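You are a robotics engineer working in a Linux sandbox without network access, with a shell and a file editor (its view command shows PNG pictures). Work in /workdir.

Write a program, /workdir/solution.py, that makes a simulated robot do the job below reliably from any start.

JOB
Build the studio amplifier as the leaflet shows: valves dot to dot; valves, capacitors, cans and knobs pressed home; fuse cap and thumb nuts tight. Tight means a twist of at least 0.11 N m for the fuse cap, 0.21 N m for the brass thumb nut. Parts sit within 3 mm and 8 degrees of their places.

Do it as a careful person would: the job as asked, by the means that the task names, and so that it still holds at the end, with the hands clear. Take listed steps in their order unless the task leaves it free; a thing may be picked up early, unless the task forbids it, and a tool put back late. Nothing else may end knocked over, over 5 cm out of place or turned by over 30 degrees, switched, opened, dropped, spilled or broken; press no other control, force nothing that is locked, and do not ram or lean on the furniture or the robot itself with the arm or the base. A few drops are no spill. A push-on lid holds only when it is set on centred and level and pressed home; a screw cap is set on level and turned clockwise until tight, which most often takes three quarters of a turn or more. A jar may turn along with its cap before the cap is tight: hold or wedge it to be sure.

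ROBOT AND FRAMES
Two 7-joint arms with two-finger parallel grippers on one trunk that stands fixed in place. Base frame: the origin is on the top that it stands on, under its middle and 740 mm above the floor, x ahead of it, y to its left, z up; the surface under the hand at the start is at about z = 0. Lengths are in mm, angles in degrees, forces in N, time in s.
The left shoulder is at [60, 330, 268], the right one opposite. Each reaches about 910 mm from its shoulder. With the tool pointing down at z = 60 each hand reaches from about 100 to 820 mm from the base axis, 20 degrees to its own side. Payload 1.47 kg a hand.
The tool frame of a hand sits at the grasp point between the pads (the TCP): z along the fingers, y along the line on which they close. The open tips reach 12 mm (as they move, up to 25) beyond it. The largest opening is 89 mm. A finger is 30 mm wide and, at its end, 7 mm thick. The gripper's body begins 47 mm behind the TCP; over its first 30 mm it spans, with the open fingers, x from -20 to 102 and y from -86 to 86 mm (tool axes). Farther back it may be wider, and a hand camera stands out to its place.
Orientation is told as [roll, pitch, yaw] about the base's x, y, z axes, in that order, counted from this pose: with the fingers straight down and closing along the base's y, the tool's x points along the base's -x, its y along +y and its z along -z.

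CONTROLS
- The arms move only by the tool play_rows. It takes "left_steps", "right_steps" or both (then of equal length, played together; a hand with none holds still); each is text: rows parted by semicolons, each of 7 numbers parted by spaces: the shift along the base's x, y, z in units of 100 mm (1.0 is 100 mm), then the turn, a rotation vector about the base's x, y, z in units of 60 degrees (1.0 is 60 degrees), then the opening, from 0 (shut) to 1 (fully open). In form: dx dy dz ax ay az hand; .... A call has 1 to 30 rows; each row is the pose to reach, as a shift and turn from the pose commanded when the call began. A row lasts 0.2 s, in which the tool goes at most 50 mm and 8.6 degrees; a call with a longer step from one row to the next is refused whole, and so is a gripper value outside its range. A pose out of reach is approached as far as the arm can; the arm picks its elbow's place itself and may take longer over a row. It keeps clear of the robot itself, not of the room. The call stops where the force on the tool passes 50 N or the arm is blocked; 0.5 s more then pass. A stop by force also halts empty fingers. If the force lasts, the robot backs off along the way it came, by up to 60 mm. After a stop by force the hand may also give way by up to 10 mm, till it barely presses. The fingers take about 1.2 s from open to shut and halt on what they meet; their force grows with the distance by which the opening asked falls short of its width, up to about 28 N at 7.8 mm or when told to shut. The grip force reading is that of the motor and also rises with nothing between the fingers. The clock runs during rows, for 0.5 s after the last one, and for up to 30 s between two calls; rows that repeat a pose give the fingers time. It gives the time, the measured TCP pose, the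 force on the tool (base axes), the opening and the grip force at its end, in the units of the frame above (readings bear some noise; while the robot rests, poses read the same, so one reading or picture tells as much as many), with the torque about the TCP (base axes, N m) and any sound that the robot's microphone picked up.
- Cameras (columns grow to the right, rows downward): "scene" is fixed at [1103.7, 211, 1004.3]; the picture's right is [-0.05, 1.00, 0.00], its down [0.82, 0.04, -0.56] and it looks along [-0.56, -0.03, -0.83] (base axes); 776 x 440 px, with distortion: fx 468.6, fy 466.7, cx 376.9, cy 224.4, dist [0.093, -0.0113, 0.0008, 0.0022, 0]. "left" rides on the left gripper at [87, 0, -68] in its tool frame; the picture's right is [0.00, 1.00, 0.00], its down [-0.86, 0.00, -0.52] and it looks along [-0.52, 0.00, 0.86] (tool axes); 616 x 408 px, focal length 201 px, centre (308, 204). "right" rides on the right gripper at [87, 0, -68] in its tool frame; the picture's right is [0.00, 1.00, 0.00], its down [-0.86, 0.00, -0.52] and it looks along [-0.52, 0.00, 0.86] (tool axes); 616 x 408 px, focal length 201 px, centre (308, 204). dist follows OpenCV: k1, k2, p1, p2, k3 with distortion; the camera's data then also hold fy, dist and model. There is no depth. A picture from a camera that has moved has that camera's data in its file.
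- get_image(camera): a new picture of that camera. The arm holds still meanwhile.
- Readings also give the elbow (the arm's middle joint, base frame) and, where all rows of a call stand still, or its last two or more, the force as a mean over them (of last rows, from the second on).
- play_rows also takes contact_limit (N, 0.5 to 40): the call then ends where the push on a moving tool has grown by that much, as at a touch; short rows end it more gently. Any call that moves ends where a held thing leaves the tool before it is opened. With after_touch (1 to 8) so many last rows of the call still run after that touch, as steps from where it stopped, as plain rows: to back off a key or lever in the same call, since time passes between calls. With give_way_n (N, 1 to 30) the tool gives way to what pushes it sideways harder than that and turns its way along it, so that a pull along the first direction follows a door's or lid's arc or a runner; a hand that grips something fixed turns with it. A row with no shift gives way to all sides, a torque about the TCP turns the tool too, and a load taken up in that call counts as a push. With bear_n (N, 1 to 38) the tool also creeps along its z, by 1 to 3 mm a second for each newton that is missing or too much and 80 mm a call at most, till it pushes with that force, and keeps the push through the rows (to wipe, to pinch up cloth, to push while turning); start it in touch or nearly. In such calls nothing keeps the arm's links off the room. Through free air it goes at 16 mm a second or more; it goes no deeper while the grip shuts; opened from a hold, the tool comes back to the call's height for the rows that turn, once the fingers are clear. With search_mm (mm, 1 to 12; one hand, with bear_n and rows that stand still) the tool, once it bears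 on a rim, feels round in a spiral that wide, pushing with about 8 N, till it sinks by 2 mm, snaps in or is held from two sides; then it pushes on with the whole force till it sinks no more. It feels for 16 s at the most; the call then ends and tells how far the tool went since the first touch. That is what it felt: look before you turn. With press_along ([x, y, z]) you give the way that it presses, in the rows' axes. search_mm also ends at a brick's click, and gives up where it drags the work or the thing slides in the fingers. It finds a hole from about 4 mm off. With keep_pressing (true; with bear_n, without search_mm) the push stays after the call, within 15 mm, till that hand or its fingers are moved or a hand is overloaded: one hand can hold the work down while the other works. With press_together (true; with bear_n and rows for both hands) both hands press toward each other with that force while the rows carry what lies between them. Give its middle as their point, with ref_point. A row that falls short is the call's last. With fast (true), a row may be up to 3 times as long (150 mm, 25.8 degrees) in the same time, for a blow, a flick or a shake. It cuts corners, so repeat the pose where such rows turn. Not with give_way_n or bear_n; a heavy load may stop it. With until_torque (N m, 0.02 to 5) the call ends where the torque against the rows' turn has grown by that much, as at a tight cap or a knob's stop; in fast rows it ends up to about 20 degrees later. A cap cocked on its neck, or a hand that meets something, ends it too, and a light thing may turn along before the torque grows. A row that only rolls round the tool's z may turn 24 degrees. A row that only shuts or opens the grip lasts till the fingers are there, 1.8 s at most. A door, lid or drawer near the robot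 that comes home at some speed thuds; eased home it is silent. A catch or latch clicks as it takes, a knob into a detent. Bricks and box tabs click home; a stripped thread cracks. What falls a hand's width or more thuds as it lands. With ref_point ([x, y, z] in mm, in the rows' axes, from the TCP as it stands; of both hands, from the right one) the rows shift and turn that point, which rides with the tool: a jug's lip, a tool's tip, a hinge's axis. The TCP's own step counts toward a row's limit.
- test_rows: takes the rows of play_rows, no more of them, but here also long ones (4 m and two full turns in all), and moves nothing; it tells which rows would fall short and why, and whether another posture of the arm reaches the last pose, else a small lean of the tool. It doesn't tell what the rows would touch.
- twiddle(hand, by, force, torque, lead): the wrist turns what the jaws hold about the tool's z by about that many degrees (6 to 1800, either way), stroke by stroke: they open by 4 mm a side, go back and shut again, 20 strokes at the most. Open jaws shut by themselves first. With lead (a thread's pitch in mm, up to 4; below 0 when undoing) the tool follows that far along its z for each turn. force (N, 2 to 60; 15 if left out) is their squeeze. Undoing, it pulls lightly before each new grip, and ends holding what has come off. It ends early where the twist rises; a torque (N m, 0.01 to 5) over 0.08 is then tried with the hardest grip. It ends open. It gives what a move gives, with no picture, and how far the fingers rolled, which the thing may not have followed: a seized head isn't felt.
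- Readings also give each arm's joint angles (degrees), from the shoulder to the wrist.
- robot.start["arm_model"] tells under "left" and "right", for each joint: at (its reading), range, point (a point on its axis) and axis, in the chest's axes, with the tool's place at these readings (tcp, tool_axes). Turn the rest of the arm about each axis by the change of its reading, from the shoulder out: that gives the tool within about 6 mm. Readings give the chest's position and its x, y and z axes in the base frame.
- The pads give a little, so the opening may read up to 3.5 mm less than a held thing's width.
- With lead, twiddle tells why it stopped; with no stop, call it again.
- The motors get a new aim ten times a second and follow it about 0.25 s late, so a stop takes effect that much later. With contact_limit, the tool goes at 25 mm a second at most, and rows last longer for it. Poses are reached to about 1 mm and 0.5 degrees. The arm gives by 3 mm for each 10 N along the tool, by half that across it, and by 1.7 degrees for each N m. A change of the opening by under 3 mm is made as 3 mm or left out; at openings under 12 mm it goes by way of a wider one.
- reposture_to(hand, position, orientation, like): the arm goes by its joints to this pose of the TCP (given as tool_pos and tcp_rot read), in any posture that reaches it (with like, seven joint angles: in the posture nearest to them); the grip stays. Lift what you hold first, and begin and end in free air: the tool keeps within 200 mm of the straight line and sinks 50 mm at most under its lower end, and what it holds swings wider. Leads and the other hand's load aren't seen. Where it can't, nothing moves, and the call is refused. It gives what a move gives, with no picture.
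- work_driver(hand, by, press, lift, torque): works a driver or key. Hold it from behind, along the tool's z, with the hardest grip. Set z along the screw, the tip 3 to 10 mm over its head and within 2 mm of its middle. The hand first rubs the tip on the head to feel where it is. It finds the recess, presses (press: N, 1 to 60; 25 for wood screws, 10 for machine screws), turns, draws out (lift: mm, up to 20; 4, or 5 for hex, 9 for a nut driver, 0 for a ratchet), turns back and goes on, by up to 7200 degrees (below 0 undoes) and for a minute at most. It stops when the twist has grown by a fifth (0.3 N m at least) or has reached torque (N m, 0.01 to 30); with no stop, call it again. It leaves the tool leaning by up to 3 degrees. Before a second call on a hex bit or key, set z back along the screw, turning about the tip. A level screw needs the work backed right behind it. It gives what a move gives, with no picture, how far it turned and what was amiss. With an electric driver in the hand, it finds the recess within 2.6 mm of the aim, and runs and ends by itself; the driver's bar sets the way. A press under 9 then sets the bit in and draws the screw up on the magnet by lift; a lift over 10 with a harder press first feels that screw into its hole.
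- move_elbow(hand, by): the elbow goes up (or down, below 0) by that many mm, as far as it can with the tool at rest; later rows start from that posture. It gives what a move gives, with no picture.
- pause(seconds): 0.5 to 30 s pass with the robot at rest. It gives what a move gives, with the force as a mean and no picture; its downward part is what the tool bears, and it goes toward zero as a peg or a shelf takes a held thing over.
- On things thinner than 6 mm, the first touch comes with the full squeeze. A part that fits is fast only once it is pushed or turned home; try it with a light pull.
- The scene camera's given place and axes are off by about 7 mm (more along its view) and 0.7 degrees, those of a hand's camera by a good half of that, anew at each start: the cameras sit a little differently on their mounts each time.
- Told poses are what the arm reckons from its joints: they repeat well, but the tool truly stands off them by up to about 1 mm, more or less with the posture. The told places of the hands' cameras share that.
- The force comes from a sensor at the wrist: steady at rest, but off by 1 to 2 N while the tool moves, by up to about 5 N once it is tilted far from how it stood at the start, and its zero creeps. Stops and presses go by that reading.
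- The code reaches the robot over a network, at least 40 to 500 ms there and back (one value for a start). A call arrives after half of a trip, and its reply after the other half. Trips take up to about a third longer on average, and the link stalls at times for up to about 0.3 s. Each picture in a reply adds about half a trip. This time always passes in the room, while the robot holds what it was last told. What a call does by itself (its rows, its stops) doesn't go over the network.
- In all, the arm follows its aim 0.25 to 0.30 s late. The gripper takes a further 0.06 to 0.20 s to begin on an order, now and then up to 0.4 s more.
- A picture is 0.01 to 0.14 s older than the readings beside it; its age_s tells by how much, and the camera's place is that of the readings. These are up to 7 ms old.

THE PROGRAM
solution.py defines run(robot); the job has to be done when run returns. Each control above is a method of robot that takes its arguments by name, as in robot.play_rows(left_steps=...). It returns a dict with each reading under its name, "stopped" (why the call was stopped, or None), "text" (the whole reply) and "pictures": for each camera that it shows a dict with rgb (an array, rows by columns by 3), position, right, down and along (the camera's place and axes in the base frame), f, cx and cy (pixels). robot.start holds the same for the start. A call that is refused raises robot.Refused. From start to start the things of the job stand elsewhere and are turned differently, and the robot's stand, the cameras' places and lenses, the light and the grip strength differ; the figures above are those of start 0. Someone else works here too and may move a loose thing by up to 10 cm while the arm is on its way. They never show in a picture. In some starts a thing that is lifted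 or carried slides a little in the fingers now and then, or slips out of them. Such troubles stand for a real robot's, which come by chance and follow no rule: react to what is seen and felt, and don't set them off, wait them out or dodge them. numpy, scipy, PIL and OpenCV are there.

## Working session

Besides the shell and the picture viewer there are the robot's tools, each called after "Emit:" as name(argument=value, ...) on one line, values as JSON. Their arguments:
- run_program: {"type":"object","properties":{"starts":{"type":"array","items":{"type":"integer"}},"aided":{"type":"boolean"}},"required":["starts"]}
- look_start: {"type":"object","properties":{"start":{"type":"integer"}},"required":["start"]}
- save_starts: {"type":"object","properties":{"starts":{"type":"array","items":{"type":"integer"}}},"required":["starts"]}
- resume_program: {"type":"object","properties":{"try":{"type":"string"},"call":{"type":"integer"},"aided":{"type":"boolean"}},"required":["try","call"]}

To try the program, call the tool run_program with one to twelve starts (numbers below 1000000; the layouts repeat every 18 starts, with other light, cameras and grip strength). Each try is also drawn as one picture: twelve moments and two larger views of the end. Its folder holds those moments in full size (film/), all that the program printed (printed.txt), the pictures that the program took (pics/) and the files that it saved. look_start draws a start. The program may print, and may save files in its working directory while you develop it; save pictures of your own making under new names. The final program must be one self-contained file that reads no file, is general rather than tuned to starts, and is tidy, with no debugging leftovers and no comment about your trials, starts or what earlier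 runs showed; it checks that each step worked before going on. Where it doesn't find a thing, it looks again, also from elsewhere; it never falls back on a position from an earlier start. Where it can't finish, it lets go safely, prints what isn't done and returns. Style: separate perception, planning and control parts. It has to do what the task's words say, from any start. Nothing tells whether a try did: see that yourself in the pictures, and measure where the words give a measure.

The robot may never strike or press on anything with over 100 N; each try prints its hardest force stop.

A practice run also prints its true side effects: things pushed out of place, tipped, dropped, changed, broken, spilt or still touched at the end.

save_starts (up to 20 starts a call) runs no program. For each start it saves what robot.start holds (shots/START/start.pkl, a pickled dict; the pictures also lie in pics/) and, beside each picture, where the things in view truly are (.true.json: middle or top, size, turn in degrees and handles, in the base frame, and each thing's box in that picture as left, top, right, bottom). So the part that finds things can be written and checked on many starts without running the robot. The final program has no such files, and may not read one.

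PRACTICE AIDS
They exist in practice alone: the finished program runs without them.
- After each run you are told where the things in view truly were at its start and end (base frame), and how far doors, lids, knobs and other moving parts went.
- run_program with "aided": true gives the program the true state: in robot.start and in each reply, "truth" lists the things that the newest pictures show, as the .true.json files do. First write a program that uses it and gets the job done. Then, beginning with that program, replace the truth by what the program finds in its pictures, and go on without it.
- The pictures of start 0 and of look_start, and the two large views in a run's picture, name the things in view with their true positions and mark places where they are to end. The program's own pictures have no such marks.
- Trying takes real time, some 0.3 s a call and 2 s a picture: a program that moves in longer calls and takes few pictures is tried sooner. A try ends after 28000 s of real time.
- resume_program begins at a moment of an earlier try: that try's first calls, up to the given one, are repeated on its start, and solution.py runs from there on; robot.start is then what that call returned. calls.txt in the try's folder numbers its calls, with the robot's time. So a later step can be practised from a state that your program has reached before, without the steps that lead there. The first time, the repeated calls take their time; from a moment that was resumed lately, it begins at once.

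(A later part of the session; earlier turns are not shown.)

```bash
cd /workdir && cat src/40_views.py
```

```text
# ======================================================================================================================
# Perception: pictures and outlines
# ======================================================================================================================

@dataclass
class Mount:
    """What has been learned about a camera: how it sits off its told place, and how it shows the white plate."""
    error: np.ndarray = field(default_factory=pose_of)
    white: np.ndarray = field(default_factory=lambda: np.ones(3))


class View:
    """A picture with the camera that took it and whatever of the hand stands in its way."""

    def __init__(self, picture, mount, blind=()):
        self.rgb, self.focal = picture["rgb"], picture["f"]
        self.centre = np.array([picture["cx"], picture["cy"]]) - 0.5
        if "dist" in picture:
            given = np.array([[self.focal, 0, self.centre[0]], [0, picture["fy"], self.centre[1]], [0, 0, 1]])
            wanted = np.array([[self.focal, 0, self.centre[0]], [0, self.focal, self.centre[1]], [0, 0, 1]])
            self.rgb = cv2.undistort(self.rgb, given, np.array(picture["dist"], float), None, wanted)
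        axes = Rotation.from_matrix(np.array([picture["right"], picture["down"], picture["along"]]).T).as_matrix()
        self.told, self.mount, self.blind = pose_of(picture["position"], axes), mount, list(blind)

    @property
    def pose(self):
        return self.told @ self.mount.error

    @property
    def eye(self):
        return self.pose[:3, 3]

    def project(self, points):
        """Pixels of the points; those behind the camera land outside the picture."""
        local = unplace(self.pose, points)
        return np.where(local[..., 2:] > 10, local[..., :2] / np.maximum(local[..., 2:], 10) * self.focal + self.centre, -99)

    def contains(self, pixels, border=2):
        height, width = self.rgb.shape[:2]
        return ((pixels >= border) & (pixels < np.array([width, height]) - 1 - border)).all(axis=-1)

    def sees(self, points, solids=()):
        return self.contains(self.project(points)) & ~hidden([*self.blind, *solids], self.eye, points)

    def read(self, image, pixels):
        """An image of the picture's size, read between its pixels."""
        flat = np.asarray(pixels, np.float32).reshape(-1, 2)
        rows = np.resize(flat, (len(flat) // 1024 + 1, 1024, 2))
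        values = cv2.remap(image, rows, None, cv2.INTER_LINEAR, borderMode=cv2.BORDER_REPLICATE)
        return values.reshape(-1, *image.shape[2:])[:len(flat)].reshape(pixels.shape[:-1] + image.shape[2:])

    def at(self, image, points):
        return self.read(image, self.project(points))

    @cached_property
    def tones(self):
        """Brightness and two colour differences, scaled so that a step looks alike in light and in shade."""
        r, g, b = np.moveaxis(np.log(cv2.GaussianBlur(self.rgb.astype(np.float32), (0, 0), 0.6) + 40), -1, 0)
        return np.dstack([(r + g + b) / 3, 0.7 * (r - g), 0.45 * (r + g - 2 * b)])

    def material(self, name):
        r, g, b = np.moveaxis(self.rgb / self.mount.white, -1, 0)
        return ((r > 1.08 * g) & (r < 1.6 * g) & (b < 0.88 * g) & (g > 0.35)).astype(np.float32)


class EdgeProbe:
    """Short scans across a body's expected edges in several views, and how they move when the body or camera does."""
    STEP = 0.5

    def __init__(self, edges_for, pose, views, solids, reach):
        self.offsets = np.arange(-reach, reach + 0.01, self.STEP)
        scans = [self.scan(edges_for(unplace(pose, view.eye)), pose, view, solids) for view in views]
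        self.strength, self.body, self.camera = (np.concatenate(column) for column in zip(*scans))
        self.view_index = np.concatenate([np.full(len(scan[0]), i) for i, scan in enumerate(scans)])

    def scan(self, edges, pose, view, solids):
        points = place(pose, edges.points)
        seen = view.sees(points, solids)
        points, camera = points[seen], view.pose
        across = unit(np.cross(edges.tangents[seen] @ pose[:3, :3].T, points - view.eye))
        polarity = np.sign(np.sum(across * (edges.brighter[seen] @ pose[:3, :3].T), axis=1))
        local, local_across = unplace(camera, points), across @ camera[:3, :3]
        gain = (view.focal / local[:, 2] / norm(local_across[:, :2]))[:, None]
        steps = np.r_[self.offsets[:3] - 3 * self.STEP, self.offsets, self.offsets[-3:] + 3 * self.STEP]
        pixels = view.project(points)[:, None] + steps[:, None] * unit(local_across[:, :2])[:, None]
        tones = view.read(view.tones, pixels)
        rise = tones[:, 5:-1] - tones[:, 1:-5]
        strength = np.where(polarity[:, None] == 0, norm(rise), np.maximum(rise[..., 0] * polarity[:, None], 0))
        return (strength, gain * np.hstack([across, np.cross(points - pose[:3, 3], across)]),
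                -gain * np.hstack([local_across, np.cross(local, local_across)]))

    @cached_property
    def peaks(self):
        """Offsets and weights (0 to 1) of the edges that each scan crosses."""
        before, here, after = self.strength[:, :-2], self.strength[:, 1:-1], self.strength[:, 2:]
        is_peak = (here > before) & (here >= after)
        shift = 0.5 * (before - after) / np.minimum(before - 2 * here + after, -1e-6)
        weight = is_peak * here ** 2 / (here ** 2 + 0.09 ** 2)
        order = np.argsort(-weight, axis=1)[:, :5]
        offsets = self.offsets[1:-1] + self.STEP * np.clip(shift, -1, 1)
        return np.take_along_axis(offsets, order, 1), np.take_along_axis(weight, order, 1)

    def match(self, moved, width):
        """Where each scan finds its edge near the expected offset, and how well (0 to 1)."""
        offsets, weight = self.peaks
        weight = weight * np.exp(-0.5 * ((offsets - moved[:, None]) / width) ** 2)
        return np.sum(weight * offsets, axis=1) / (weight.sum(axis=1) + 1e-9), weight.max(axis=1)

    def best_of(self, motion, trials, width):
        """The trial whose motion brings most scans onto an edge."""
        offsets, weight = self.peaks
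        table = (weight[:, None] * np.exp(-0.5 * ((offsets[:, None] - self.offsets[:, None]) / width) ** 2)).max(axis=2)
        column = np.rint((trials @ motion.T - self.offsets[0]) / self.STEP).astype(int)
        hits = table[np.arange(len(table)), np.clip(column, 0, table.shape[1] - 1)]
        return trials[np.argmax(hits.mean(axis=1) - 0.004 * np.sum(trials ** 2, axis=1))]


def freedom(shifts=(), turns=()):
    """The ways in which a fit may move a body, each as large as the doubt about it: shifts (mm) and turns (degrees)."""
    return np.array([np.r_[v, 0, 0, 0] for v in shifts] + [np.r_[0, 0, 0, np.radians(v)] for v in turns]).reshape(-1, 6).T


def nudged(pose, twist):
    return pose_of(pose[:3, 3] + twist[:3], Rotation.from_rotvec(twist[3:]).as_matrix() @ pose[:3, :3])


@dataclass
class Fit:
    pose: np.ndarray
    support: float           # the share of the expected edges that the pictures show
    count: int               # how many points on them could be seen


def fit_outline(edges_for, pose, views, solids, body_freedom, reaches=(8, 4, 3), mount_freedom=freedom()):
    """Moves a body (and, if allowed, the mount of the views' camera) until its edges lie on those of the pictures."""
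    split = body_freedom.shape[1]
    total = np.zeros(split + mount_freedom.shape[1])
    quality = np.zeros(0)
    for reach in reaches:
        probe = EdgeProbe(edges_for, pose, views, solids, reach)
        motion = np.hstack([probe.body @ body_freedom, probe.camera @ mount_freedom])
        if len(motion) < 8:
            return Fit(pose, 0.0, len(motion))
        step = np.zeros_like(total)
        if reach > 4:
            trials = np.random.default_rng(0).normal(size=(min(60 * len(total) ** 2, 1200), len(total)))
            step = probe.best_of(motion, np.vstack([step, trials]), 1.3)
        for width in np.geomspace(min(reach / 3, 1.6), 0.7, 8):
            found, quality = probe.match(motion @ step, width)
            weighted = motion.T * quality / (2 * width ** 2)
            step = np.linalg.solve(weighted @ motion + np.eye(len(step)), weighted @ found - total)
        total += step
        pose = nudged(pose, body_freedom @ step[:split])
        if len(step) > split:
            views[0].mount.error = views[0].mount.error @ nudged(pose_of(), mount_freedom @ step[split:])
    return Fit(pose, float(quality.mean()), len(quality))


# ======================================================================================================================
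# Perception: the chassis
# ======================================================================================================================

def spot_chassis(views):
    """A rough pose of the chassis from the pattern of its rings, or None."""
    cell, (x0, x1, y0, y1) = 2.5, (-100, 1000, -650, 750)
    plane = np.stack(np.meshgrid(np.arange(x0, x1, cell), np.arange(y0, y1, cell), [PLATE], indexing="ij"), -1)[:, :, 0]
    radius = np.hypot(*np.mgrid[-11:12, -11:12]) * cell
    ring = cv2.GaussianBlur(1 - ((radius > RING_RADII[0]) & (radius < RING_RADII[1])).astype(np.float32), (0, 0), 0.8)
    best_score, best_pose = 0.33, None
    for view in views:
        pixels = view.project(plane)
        flat = view.read(view.rgb.min(axis=2).astype(np.float32), pixels)
        flat[:, ::2] += 4                               # keeps blank regions from matching anything
        likeness = np.pad(cv2.matchTemplate(flat, ring, cv2.TM_CCOEFF_NORMED), 11) * view.contains(pixels)
        likeness = ndimage.maximum_filter(np.maximum(likeness, 0), 3)
        peaks = np.argwhere((likeness > 0.3) & (likeness == ndimage.maximum_filter(likeness, 9)))
        peaks = peaks[np.argsort(-likeness[tuple(peaks.T)])[:400]]
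        rings = np.array([(x, y, 0) for x, y in OPEN_RINGS + DRIVER_SOCKETS], float)
        for yaw, anchor in product(range(0, 360, 2), rings[2:5]):
            cells = peaks[:, None] + np.rint(((rings - anchor) @ turn(Z, yaw).T)[:, :2] / cell).astype(int)
            scores = likeness[tuple(np.moveaxis(np.clip(cells, 0, np.array(likeness.shape) - 1), -1, 0))].mean(axis=1)
            if len(scores) and scores.max() > best_score:
                middle = plane[tuple(peaks[scores.argmax()])] * (1, 1, 0) - turn(Z, yaw) @ anchor
                best_score, best_pose = scores.max(), pose_of(middle, turn(Z, yaw))
    return best_pose


def fit_chassis(pose, views, solids, doubt, calibrate=False):
    """The chassis' pose from the print on its plate; with views from all round, also the camera's mount."""
    solids = [*solids, *(solid.placed(pose) for solid in CHASSIS_SOLIDS[1:])]
    body = freedom([doubt * X, doubt * Y], [doubt / 3 * Z])
    mount = freedom(3 * np.eye(3), 0.5 * np.eye(3)) if calibrate else freedom()
    reaches = (14, 8, 4, 3) if doubt > 5 else (6, 3)
    return fit_outline(CHASSIS_EDGES.facing, pose, views, solids, body, reaches, mount)


def white_of(chassis, views):
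    """The colour that a camera gives to the bare plate."""
    spots = place(chassis, [(x, y, PLATE) for x in range(-40, 130, 10) for y in (-38, 34)])
    solids = [solid.placed(chassis) for solid in CHASSIS_SOLIDS[1:]]
    colours = np.concatenate([view.at(view.rgb, spots[view.sees(spots, solids)]) for view in views])
    return np.median(colours, axis=0)


# ======================================================================================================================
# Perception: the trays
# ======================================================================================================================

def spot_trays(views, solids):
    """Poses of the two wooden trays, by their half sizes; a tray that does not show is left out."""
    cell = 5.0
    plane = np.stack(np.meshgrid(np.arange(-100, 1100, cell), np.arange(-650, 800, cell), [TRAY_TOP], indexing="ij"), -1)[:, :, 0]
    votes, seen = np.zeros(plane.shape[:2]), np.zeros(plane.shape[:2])
    for view in views:
        weight = view.sees(plane, solids) / norm(plane - view.eye) ** 2
        votes, seen = votes + weight * view.at(view.material("wood"), plane), seen + weight
    wood = np.where(seen > 0, np.clip(votes / (seen + 1e-12) * 3 - 1, -1, 1), 0).astype(np.float32)
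    around = np.stack([*np.mgrid[-45:46, -45:46] * cell, np.zeros((91, 91))], axis=-1)
    found = []
    for half in (VALVE_TRAY, SMALL_TRAY):
        for yaw in range(0, 180, 3):
            beyond = (np.abs(around @ turn(Z, yaw))[..., :2] - half).max(axis=-1)
            inner, outer = (beyond < 0) & (beyond > -20), (beyond > 0) & (beyond < 20)
            pattern = inner / inner.sum() + (beyond < 0) / (beyond < 0).sum() - outer / outer.sum()
            scores = cv2.filter2D(wood, -1, pattern.astype(np.float32), borderType=cv2.BORDER_CONSTANT) / 3
            best = np.unravel_index(scores.argmax(), scores.shape)
            found.append((scores[best], half, pose_of(plane[best] * (1, 1, 0), turn(Z, yaw))))
    trays = {}
    for score, half, pose in sorted(found, key=lambda entry: -entry[0]):
        if score > 0.4 and half not in trays and all(norm(pose[:3, 3] - other[:3, 3]) > 180 for other in trays.values()):
            trays[half] = fit_tray(half, pose, views, solids, 5).pose
    return trays


def fit_tray(half, pose, views, solids, doubt):
    rim = Edges.rectangle(*half, TRAY_TOP, faces=((0, 1), (1, 0)))
    return fit_outline(rim.facing, pose, views, solids, freedom([doubt * X, doubt * Y], [doubt / 3 * Z]))
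```

```bash
cd /workdir && cat src/60_planning.py src/70_control.py devhook.py dv.py
```

```text
# ======================================================================================================================
# Planning: reach and paths
# ======================================================================================================================

class Linkage:
    """An arm's joints, worked out for many postures at once."""

    def __init__(self, model, chest):
        self.zero, self.range = np.array(model["at"]), np.array(model["range"])
        self.points, self.axes = np.array(model["point"]) + chest, unit(model["axis"])
        self.tool = pose_of(np.array(model["tcp"]) + chest, Rotation.from_matrix(np.array(model["tool_axes"]).T).as_matrix())

    def forward(self, joints):
        """Tool poses, and a point on each joint's axis with its direction."""
        chain, points, axes = np.tile(np.eye(4), (len(joints), 1, 1)), [], []
        for point, axis, angles in zip(self.points, self.axes, (joints - self.zero).T):
            points.append(chain[:, :3, :3] @ point + chain[:, :3, 3])
            axes.append(chain[:, :3, :3] @ axis)
            link = np.tile(np.eye(4), (len(joints), 1, 1))
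            link[:, :3, :3] = Rotation.from_rotvec(np.radians(angles)[:, None] * axis).as_matrix()
            link[:, :3, 3] = point - link[:, :3, :3] @ point
            chain = chain @ link
        return chain @ self.tool, np.stack(points, axis=1), np.stack(axes, axis=1)

    def solve(self, joints, goals, rounds, elbow_up=False):
        """Postures near the given ones that reach the goals, and by how much (mm) they miss."""
        limits = self.range + (4, -4)
        limits[3] = (36, 177)                           # keeps the elbow from folding or stretching all the way
        for done in range(rounds + 1):
            tools, points, axes = self.forward(joints)
            twist = Rotation.from_matrix(goals[:, :3, :3] @ tools[:, :3, :3].transpose(0, 2, 1)).as_rotvec()
            error = np.hstack([(goals[:, :3, 3] - tools[:, :3, 3]) / 300, twist])
            if done == rounds or (not elbow_up and np.abs(error).max() < 1e-3):
                break
            slope = np.concatenate([np.cross(axes, tools[:, None, :3, 3] - points) / 300, axes], axis=2)
            if elbow_up:
                slope[:, 2] = 0
            gram = slope.transpose(0, 2, 1) @ slope + 2e-3 * np.eye(6)
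            step = (slope @ np.linalg.solve(gram, error[..., None]))[..., 0]
            joints = joints + np.degrees(step) / np.maximum(1, np.abs(step).max(axis=1) / 0.5)[:, None]
            if elbow_up:
                joints[:, 6] = wrap(joints[:, 6])
                limits[6] = (-180, 180)
            joints = np.clip(joints, *limits.T)
        return joints, 300 * norm(error)

    def posture_for(self, goals):
        """The posture with the elbow up for each goal, and whether it reaches the goal with room to spare."""
        goals = np.asarray(goals)
        wrist = goals[:, :3, 3] - 200 * goals[:, :3, 2] - self.points[0]
        joints = np.tile([0.0, -10, 0, 80, 0, 80, 0], (len(goals), 1))
        joints[:, 0] = bearing(wrist.T)
        local = self.forward(joints)[0][:, :3, :3].transpose(0, 2, 1) @ goals[:, :3, :3]
        joints[:, 6] = np.degrees(np.arctan2(local[:, 1, 0] - local[:, 0, 1], local[:, 0, 0] + local[:, 1, 1]))
        joints, miss = self.solve(joints, goals, 14, elbow_up=True)
        return joints, (miss < 1) & (np.abs(joints[:, 6]) < 165) & (np.abs(joints[:, 4]) < 150) & (joints[:, 5] > 15)

    def forearm_clearance(self, joints, solids):
        points = self.forward(joints)[1]
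        along = np.linspace(0, 1, 7)[:, None]
        return clearance(solids, points[:, None, 3] * (1 - along) + points[:, None, 5] * along, 100).min(axis=1) - 55


@lru_cache(maxsize=None)
def hand_skin(opening):
    """Points on the fingers and on the rest of the hand, in the tool's frame."""
    fingers = finger_solids(opening)
    return (np.concatenate([solid.skin(7) for solid in fingers[:6]]),
            np.concatenate([solid.skin(11 if solid.half[2] < 30 else 18) for solid in fingers[6:] + HAND_SOLIDS]))


def hand_clearance(tools, opening, solids, load=()):
    """For each tool pose, the room round the hand and round what it holds (solids in the tool's frame)."""
    tools = np.asarray(tools)
    fingers, body = hand_skin(round(opening))
    points = np.concatenate([body, fingers, *(solid.skin(9) for solid in load)])
    room = clearance(solids, points @ tools[:, :3, :3].transpose(0, 2, 1) + tools[:, None, :3, 3], 30)
    room[:, :len(body)] -= 3
    return room.min(axis=1)


def glide(start, goal, stride, swing, long_way=False):
    """Evenly spaced poses from after the start to the goal, turning about the vertical by the short or long way."""
    yaw = wrap(heading_of(goal) - heading_of(start))
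    if long_way:
        yaw -= np.copysign(360, yaw)
    rest = rotation_vector(start[:3, :3].T @ turn(Z, -yaw) @ goal[:3, :3])
    shift = goal[:3, 3] - start[:3, 3]
    count = max(1, int(np.ceil(max(norm(shift) / stride, np.hypot(yaw, norm(rest)) / swing))))
    return [pose_of(start[:3, 3] + share * shift,
                    turn(Z, share * yaw) @ start[:3, :3] @ Rotation.from_rotvec(share * rest, degrees=True).as_matrix())
            for share in np.arange(1, count + 1) / count]


def lifted(linkage, tool, height):
    """The pose raised to a height, and drawn toward the shoulder if it is out of reach there."""
    top = shifted(tool, max(0, height - tool[2, 3]) * Z)
    inward = unit((linkage.points[0] - top[:3, 3]) * (1, 1, 0))
    options = [shifted(top, distance * inward) for distance in (0, 20, 45, 80, 120)]
    return options[int(np.argmax(linkage.posture_for(options)[1]))]


def plan_path(linkage, joints, start, goal, opening, solids, load, lowest=0.0):
    """Legs of poses from start to goal that keep clear of the solids and that the arm can follow, or None."""
    needed = min(14, hand_clearance([start, goal], opening, solids, load).min() - 1.5)
    higher = max(start[2, 3], goal[2, 3], lowest)
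    routes = [[goal]] if lowest <= min(start[2, 3], goal[2, 3]) else []
    routes += [[lifted(linkage, start, height), lifted(linkage, goal, height), goal]
               for height in (higher, higher + 50, higher + 110, higher + 190)]
    for corners, long_way in product(routes, (False, True)):
        legs, here = [], start
        for corner in corners:
            if not np.allclose(corner, here):
                turning = abs(wrap(heading_of(corner) - heading_of(here))) > 1
                legs.append(glide(here, corner, 22, 9, long_way and turning))
            here = corner
        poses = [pose for leg in legs for pose in leg]
        if not poses:
            return []
        postures = follow(linkage, joints, poses)
        if (postures is not None and linkage.forearm_clearance(postures, STAND[:3]).min() > 5
                and hand_clearance(poses, opening, solids, load).min() >= needed):
            return legs
    return None


def follow(linkage, joints, poses):
    """The postures that the arm takes along these poses, or None if it falls short."""
    postures = [np.array([joints], float)]
    for pose in poses:
        posture, miss = linkage.solve(postures[-1], pose[None], 4)
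        if miss[0] > 8:
            return None
        postures.append(posture)
    return np.concatenate(postures[1:])


def camera_on(target, distance, heading, elevation, lean=None):
    """The tool pose whose camera looks at the target along this heading, down by this elevation."""
    sight = turn(Z, heading) @ turn(Y, elevation) @ X
    axes = tool_axes(heading, 90 - elevation - CAMERA_TILT if lean is None else lean)
    return pose_of(target - distance * sight - axes @ CAMERA_IN_TOOL, axes)


def first_free(linkage, tools, opening, solids, room=15):
    """The first of these tool poses that the arm can take with this much room, or None."""
    tools = np.asarray(tools)
    joints, reachable = linkage.posture_for(tools)
    reachable &= linkage.forearm_clearance(joints, STAND[:3]) > 15
    for tool in tools[reachable]:
        if hand_clearance([tool], opening, solids)[0] >= room:
            return tool
    return None


# ======================================================================================================================
# Control
# ======================================================================================================================

class Setback(Exception):
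    """A step did not go as planned; looking again and retrying may mend it."""


class Hand:
    """One arm with its gripper and camera. Rows are reckoned from the pose that was last measured."""

    def __init__(self, robot, side):
        self.robot, self.side = robot, side
        self.linkage = Linkage(robot.start["arm_model"][side], np.array(robot.start["chest position"]))
        self.mount = Mount()
        self.reading = robot.start
        self.order = min(1.0, self.opening / FULL_OPENING)

    def value(self, name):
        return np.array(self.reading[f"{self.side}_{name}"], float)

    @property
    def pose(self):
        axes = Rotation.from_euler("xyz", self.value("tcp_rot"), degrees=True).as_matrix() @ FINGERS_DOWN
        return pose_of(self.value("tool_pos"), axes)

    @property
    def opening(self):
        return float(self.value("width"))

    def call(self, control, **arguments):
        reply = getattr(self.robot, control)(**arguments)
        self.reading = {**self.reading, **reply}
        return reply

    def play(self, poses, opening=None, **options):
        """Plays the poses as rows, in as many calls as it takes; returns the last reply."""
        if opening is not None:
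            self.order = float(np.clip(opening / FULL_OPENING, 0, 1))
        origin, poses = self.pose, list(poses)
        while True:
            rows = []
            for pose in poses[:30]:
                twist = rotation_vector(pose[:3, :3] @ origin[:3, :3].T)
                if norm(twist) > 152:
                    break
                rows.append([*(pose[:3, 3] - origin[:3, 3]) / 100, *twist / 60, self.order])
            text = ";".join(" ".join(f"{number:.5f}" for number in row) for row in rows)
            reply = self.call("play_rows", **{f"{self.side}_steps": text}, **options)
            origin, poses = poses[len(rows) - 1], poses[len(rows):]
            if reply["stopped"] or not poses:
                return reply

    def line(self, goal, stride=40, **options):
        return self.play(glide(self.pose, goal, stride, 8), **options)

    def off(self, goal):
        """How far the tool is from a pose, counting a degree as a mm."""
        return max(norm(goal[:3, 3] - self.pose[:3, 3]), norm(rotation_vector(goal[:3, :3] @ self.pose[:3, :3].T)))

    def settle(self, goal, within=0.35):
        for _ in range(2):
            if self.off(goal) > within:
                self.line(goal)

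    def grip(self, opening):
        return self.play([self.pose], opening)

    def sweep(self, legs, opening=None):
        """Runs quickly through the legs of a planned path, resting at its corners."""
        rows = [pose for leg in legs for pose in [*leg[1:-1:2], leg[-1], leg[-1]]]
        return self.play(rows, opening, fast=True) if rows else None

    def reposture(self, goal, joints):
        orientation = Rotation.from_matrix(goal[:3, :3] @ FINGERS_DOWN).as_euler("xyz", degrees=True)
        try:
            return self.call("reposture_to", hand=self.side, position=goal[:3, 3].tolist(),
                             orientation=orientation.tolist(), like=joints.tolist())
        except self.robot.Refused:
            raise Setback("the arm finds no way to change its posture") from None

    def travel(self, goal, solids, load=(), opening=None, lowest=0.0):
        """Goes round or over the solids to a pose in free air."""
        width = max(self.opening, opening or 0)

        def path_to(pose):
            return plan_path(self.linkage, self.value("joint angles"), self.pose, pose, width, solids, load, lowest)

        legs = path_to(goal)
        if legs is None or abs(self.value("joint angles")[2]) > 35:
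            lift = path_to(lifted(self.linkage, self.pose, 370))
            if lift is not None:
                self.sweep(lift, opening)
                above = lifted(self.linkage, goal, 370)
                self.reposture(above, self.linkage.posture_for([above])[0][0])
                legs = path_to(goal)
        if legs is None:
            raise Setback("there is no clear way for the hand")
        reply = self.sweep(legs, opening)
        if reply and reply["stopped"] or self.off(goal) > 12:
            raise Setback("the hand did not get through")

    def view(self, picture=None):
        picture = picture or self.call("get_image", camera=self.side)["pictures"][self.side]
        blind = [solid.placed(self.pose) for solid in finger_solids(self.opening) + HAND_SOLIDS[:2]]
        return View(picture, self.mount, blind)




# ---- development only
import pickle, time, builtins, traceback, os
np.set_printoptions(precision=1, suppress=True, linewidth=200)
LOG = open("log.txt", "w", buffering=1)
T0 = time.process_time()
def log(*a): builtins.print(*a, file=LOG)
def desc(T): return np.r_[T[:3, 3], bearing(T[:3, 0]), angle_between(T[:3, 2], Z)]
TAG = ["start"]; COUNT = [0]; TRUTH = [None]; CALLS = [0]
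_call, _view = Hand.call, Hand.view
def call(self, control, **kw):
    rep = _call(self, control, **kw); CALLS[0] += 1
    if control == "get_image":
        TRUTH[0] = rep.get("truth"); return rep
    s = self.side; opts = {k: v for k, v in kw.items() if not k.endswith("_steps") and k not in ("hand", "position", "orientation", "like")}
    n = kw.get(s + "_steps", "").count(";") + 1
    P = self.pose
    extra = [x for x in rep["text"].split("\n") if not x.startswith(("left_", "right_", "time_s", "chest")) and "joints allow" not in x and "stops so far" not in x]
    log(f"  #{CALLS[0]} t{rep['time_s']:.0f} c{time.process_time()-T0:.0f} {s[0]} {control[:4]}{n} {opts or ''} p{P[:3,3]} h{heading_of(P):.1f} l{angle_between(P[:3,2],-Z):.1f} F{self.value('contact_force')} T{np.round(self.value('wrist_torque'),2).tolist()} w{self.opening:.1f}" + (f" q{self.value('joint angles').round().astype(int)}" if kw.get('fast') or control[:4]=='repo' else '') + (f" {extra}" if extra else ""))
    return rep
def view(self, picture=None):
    picture = picture or self.call("get_image", camera=self.side)["pictures"][self.side]
    v = _view(self, picture); COUNT[0] += 1
    p = dict(picture); p.update(tool=(self.pose[:3, 3], self.pose[:3, :3]), width=self.opening, truth=TRUTH[0], side=self.side, error=self.mount.error.copy(), white=self.mount.white.copy())
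    name = f"p{COUNT[0]:03d}_{self.side[0]}_{TAG[0]}.pkl"; pickle.dump(p, open(name, "wb")); v.name = name; log("  pic", name)
    return v
Hand.call, Hand.view = call, view
from amp import *
import pickle,glob,time,json,sys
from cam import hcat,vcat,save,grid
np.set_printoptions(precision=2,suppress=True,linewidth=170)
def oldview(f,mount):
    p=pickle.load(open(f,'rb'));T=pose_of(*p['tool'])
    v=View(p,mount,[s.placed(T) for s in finger_solids(p['width'])+HAND_SOLIDS[:2]]);v.p=p;return v
def desc(T): return np.r_[T[:3,3],bearing(T[:3,0]),angle_between(T[:3,2],Z)]
def load(d,pat='*'):
    "all views of a run folder, with the last calibration of each camera"
    M={'left':Mount(),'right':Mount()};V=[]
    for f in sorted(glob.glob(f'{d}/p[0-9]*_{pat}.pkl')):
        p=pickle.load(open(f,'rb'));m=M[p['side']];m.error=p['error'];m.white=p['white']
        T=pose_of(*p['tool']);v=View(p,m,[s.placed(T) for s in finger_solids(p['width'])+HAND_SOLIDS[:2]]);v.p=p;v.name=f.split('/')[-1][:-4];v.tool=T;v.side=p['side'];V.append(v)
    return V
```

```bash
cd /workdir && cat exp.py && cat cam.py | head -60 && cat tab.py && ls runs runs/008_start19 | head -100
```

```text
PARK={'left':pose_of((300,620,400),tool_axes(-40)),'right':pose_of((330,-480,380),tool_axes(60))}
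def look(h,target,dist,headings,elevs,solids,lean=None,lowest=0):
    c=[camera_on(np.array(target,float),dist,a,e,None if lean is None else lean) for e in elevs for a in headings]
    T=first_free(h.linkage,c,88.8,solids)
    if T is None: log('no view',target);return None
    try: h.travel(T,solids,lowest=lowest)
    except Setback as e: log('SETBACK',e);return None
    return h.view()
def run(robot):
    H={s:Hand(robot,s) for s in('left','right')}
    pickle.dump(robot.start,open('start.pkl','wb'))
    V=[h.view(robot.start['pictures'][s]) for s,h in H.items()]
    sc=View(robot.start['pictures']['scene'],Mount())
    C=spot_chassis(V+[sc]);log('chassis',desc(C))
    high=[BENCH,*STAND,Solid.box((-200,-900,0),(1200,900,195))]
    H['left'].travel(PARK['left'],high,lowest=400)
    rng=np.random.default_rng(int(abs(robot.start['left_tool_pos'][0])*10+robot.start['pictures']['scene']['position'][0]))
    truth=robot.start['truth']
    for s in('right','left'):
        h=H[s];az=bearing(C[:3,3]-SHOULDERS[s]);cal=[];TAG[0]='cal'
        for k,(a,u) in enumerate(zip((40,110,180,250,320),(0,50,0,-50,0))):
            v=look(h,place(C,(u,0,50)),(300,340,280,340,300)[k],[az+a+d for d in(0,15,-15,30,-30)],[66,74],high,lean=0)
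            if v:cal.append(v)
        F=fit_chassis(C,cal,[],10,True);C=F.pose;h.mount.white=white_of(C,cal)
        log('cal',s,desc(C),F.support,F.count,h.mount.error[:3,3],h.mount.white)
        sc.mount.white=white_of(C,[sc])
        fixed=[BENCH,*STAND,*(q.placed(C) for q in CHASSIS_SOLIDS)]
        trays=spot_trays(cal+[sc],fixed[1:]);log('trays',{k:desc(v) for k,v in trays.items()})
        half=VALVE_TRAY if s=='right' else SMALL_TRAY
        T=trays.get(half,pose_of((210,-117,0) if s=='right' else (680,330,0),turn(Z,45)))
        TAG[0]='survey'
        for a,b in((1,1),(1,-1),(-1,-1),(-1,1),(0,0)):
            t=place(T,(a*110,b*140,20));hd=bearing(T[:3,3]-t) if a else bearing(t-SHOULDERS[s])+90
            look(h,t,310,[hd+d for d in(0,30,-30,60,-60,90,-90,120,-120,150,-150,180)],[78,68,58,48],high)
        things=[t for t in truth if 'chassis' not in t['name']]
        sol=fixed+[Solid.box((-half[0],-half[1],0),(*half,20)).placed(T)]+[Solid.cylinder(*t['centre'][:2],0,t['foot_top_z'][1],max(t['size'][:2])/2 if t['tilt']<5 and 'guard' not in t['name'] else 50) for t in things]
        seen=set()
        for t in things:
            if (t['centre'][0]<520)!=(s=='right'):continue
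            if s=='left' and t['name'] in seen and rng.random()<0.7: continue
            seen.add(t['name']);TAG[0]=t['name'].replace(' ','')
            hd=t['yaw']+90+rng.uniform(-40,40)
            c=np.array(t['centre'],float)
            look(h,c,rng.uniform(150,190),[hd+d for d in(0,30,-30,60,-60,90,-90,120,-120,150,-150,180)],[rng.uniform(35,60),55,65,75],sol,lowest=170)
            hd=heading_of(h.pose)+90*rng.choice([-1,1])
            top=t['foot_top_z'][1]
            c=[pose_of((*(c[:2]+rng.normal(0,1.5,2)),top+45),tool_axes(hd+d,l)) for l in (0,-15,15,-25) for d in(0,30,-30,60,-60,90,-90,120,-120,150,-150,180)]
            G=first_free(h.linkage,c,60,sol,10)
            if G is not None:
                try: h.travel(G,sol,opening=60,lowest=150);h.view();h.grip(88.8)
                except Setback as e: log('SETBACK',e)
        try: h.travel(lifted(h.linkage,h.pose,300),sol);h.travel(PARK[s],high,lowest=400)
        except Setback as e: log('SETBACK',e)
import numpy as np, cv2, pickle, glob
from scipy.spatial.transform import Rotation as Rot
from scipy.optimize import least_squares
from PIL import Image
np.set_printoptions(precision=2,suppress=True,linewidth=160)
def rz(d): return Rot.from_euler('z',d,degrees=True).as_matrix()
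class Cam:
    def __init__(s,p,fix=np.zeros(6)):
        if isinstance(p,str): p=pickle.load(open(p,'rb'))
        s.p=p;s.rgb=p['rgb'];s.o0=np.array(p['position'],float)
        s.R0=Rot.from_matrix(np.array([p['right'],p['down'],p['along']]).T).as_matrix();s.f=p['f'];s.c=np.array([p['cx'],p['cy']]);s.set(fix)
    def set(s,fix):
        s.o=s.o0+s.R0@fix[:3];s.R=s.R0@Rot.from_rotvec(fix[3:6],degrees=True).as_matrix();return s
    def proj(s,X):
        x=(np.asarray(X,float)-s.o)@s.R; return x[...,:2]/x[...,2:]*s.f+s.c-0.5
    def ray(s,uv):
        n=(np.asarray(uv,float)+0.5-s.c)/s.f; return np.concatenate([n,np.ones_like(n[...,:1])],-1)@s.R.T
    def onz(s,uv,z):
        r=s.ray(uv);return s.o+r*((z-s.o[2])/r[...,2:])
    def sample(s,X,interp=cv2.INTER_CUBIC):
        uv=s.proj(X).astype(np.float32); return cv2.remap(s.rgb,uv[...,0],uv[...,1],interp)
    def plan(s,o,yaw,z,ur,vr,res):
        u,v=np.meshgrid(np.arange(ur[0],ur[1]+1e-6,res),np.arange(vr[1],vr[0]-1e-6,-res))
        X=np.stack([u,v,np.zeros_like(u)],-1)@rz(yaw).T+np.array([o[0],o[1],z]); return s.sample(X)
def grid(im,ur,vr,res,step=20):
    im=im.copy()
    for u in range(int(np.ceil(ur[0]/step))*step,int(ur[1])+1,step):
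        x=int(round((u-ur[0])/res));im[::4,min(x,im.shape[1]-1)]=(0,255,0);cv2.putText(im,str(u),(x+2,10),0,0.35,(255,0,255))
    for v in range(int(np.ceil(vr[0]/step))*step,int(vr[1])+1,step):
        y=int(round((vr[1]-v)/res));im[min(y,im.shape[0]-1),::4]=(0,255,0);cv2.putText(im,str(v),(0,y-2),0,0.35,(255,0,255))
    return im
def side(c,X0,w,zr,res):
    "picture laid on the upright plane through X0 that faces the camera"
    d=np.array(X0[:2])-c.o[:2];d/=np.linalg.norm(d);e=np.array([d[1],-d[0],0])
    a,z=np.meshgrid(np.arange(-w,w+1e-6,res),np.arange(zr[1],zr[0]-1e-6,-res))
    X=np.array([X0[0],X0[1],0])+a[...,None]*e+z[...,None]*np.array([0,0,1.]); return c.sample(X)
def hcat(ims):
    H=max(i.shape[0] for i in ims); return np.hstack([np.pad(i,((0,H-i.shape[0]),(0,3),(0,0))) for i in ims])
def vcat(ims):
    W=max(i.shape[1] for i in ims); return np.vstack([np.pad(i,((0,3),(0,W-i.shape[1]),(0,0))) for i in ims])
def save(im,f='v/a.png'): Image.fromarray(im).save(f)
import json,pickle
for s in range(18):
    T={}
    for c in ['scene','left','right']:
        for t in json.load(open(f'shots/{s}/pics/000_{c}.true.json'))['things']:
            T[(t['name'],tuple(t['centre']))]=t
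    st=pickle.load(open(f'shots/{s}/start.pkl','rb'))
    print('==',s, st['left_tool_pos'],st['left_tcp_rot'],st['right_tool_pos'],st['right_tcp_rot'], st['pictures']['scene']['position'], st['pictures']['left']['f'],st['pictures']['right']['f'], st['chest position'])
    out=[]
    for k in sorted(T):
        t=T[k]
        ex={kk:v for kk,v in t.items() if kk not in('name','centre','size','yaw','tilt','foot_top_z','box')}
        out.append(f"{t['name'][:9]}{[int(x) for x in t['centre']]}y{int(t['yaw'])}"+(f" T{t['tilt']} {t['size']}" if t['tilt'] else '')+(str(ex) if ex else ''))
    print('; '.join(out))
runs:
002_start16
003_start0
004_start0
004_start11
004_start2
005_start0
006_start0
006_start2
006_start4
007_start0
007_start11
007_start2
008_start19
008_start21
008_start22
008_start23
008_start25
008_start28
008_start29
008_start30
008_start31
008_start33
008_start34
008_start35

runs/008_start19:
calls.txt
film
film.png
log.txt
p001_l_start.pkl
p002_r_start.pkl
p003_r_cal.pkl
p004_r_cal.pkl
p005_r_cal.pkl
p006_r_cal.pkl
p007_r_cal.pkl
p008_r_survey.pkl
p009_r_survey.pkl
p010_r_survey.pkl
p011_r_survey.pkl
p012_r_survey.pkl
p013_r_cancapacitor.pkl
p014_r_cancapacitor.pkl
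p015_r_cancapacitor.pkl
p016_r_cancapacitor.pkl
p017_r_drivervalve.pkl
p018_r_drivervalve.pkl
p019_r_drivervalve.pkl
p020_r_drivervalve.pkl
p021_r_outputvalve.pkl
p022_r_outputvalve.pkl
p023_r_outputvalve.pkl
p024_r_outputvalve.pkl
p025_l_cal.pkl
p026_l_cal.pkl
p027_l_cal.pkl
p028_l_cal.pkl
p029_l_cal.pkl
p030_l_survey.pkl
p031_l_survey.pkl
p032_l_survey.pkl
p033_l_survey.pkl
p034_l_cartridgefuse.pkl
p035_l_cartridgefuse.pkl
p036_l_valveguard.pkl
p037_l_valveguard.pkl
p038_l_flutedknob.pkl
p039_l_flutedknob.pkl
p040_l_shieldcan.pkl
p041_l_shieldcan.pkl
p042_l_fusecap.pkl
p043_l_fusecap.pkl
pics
printed.txt
solution.py
start.pkl
```

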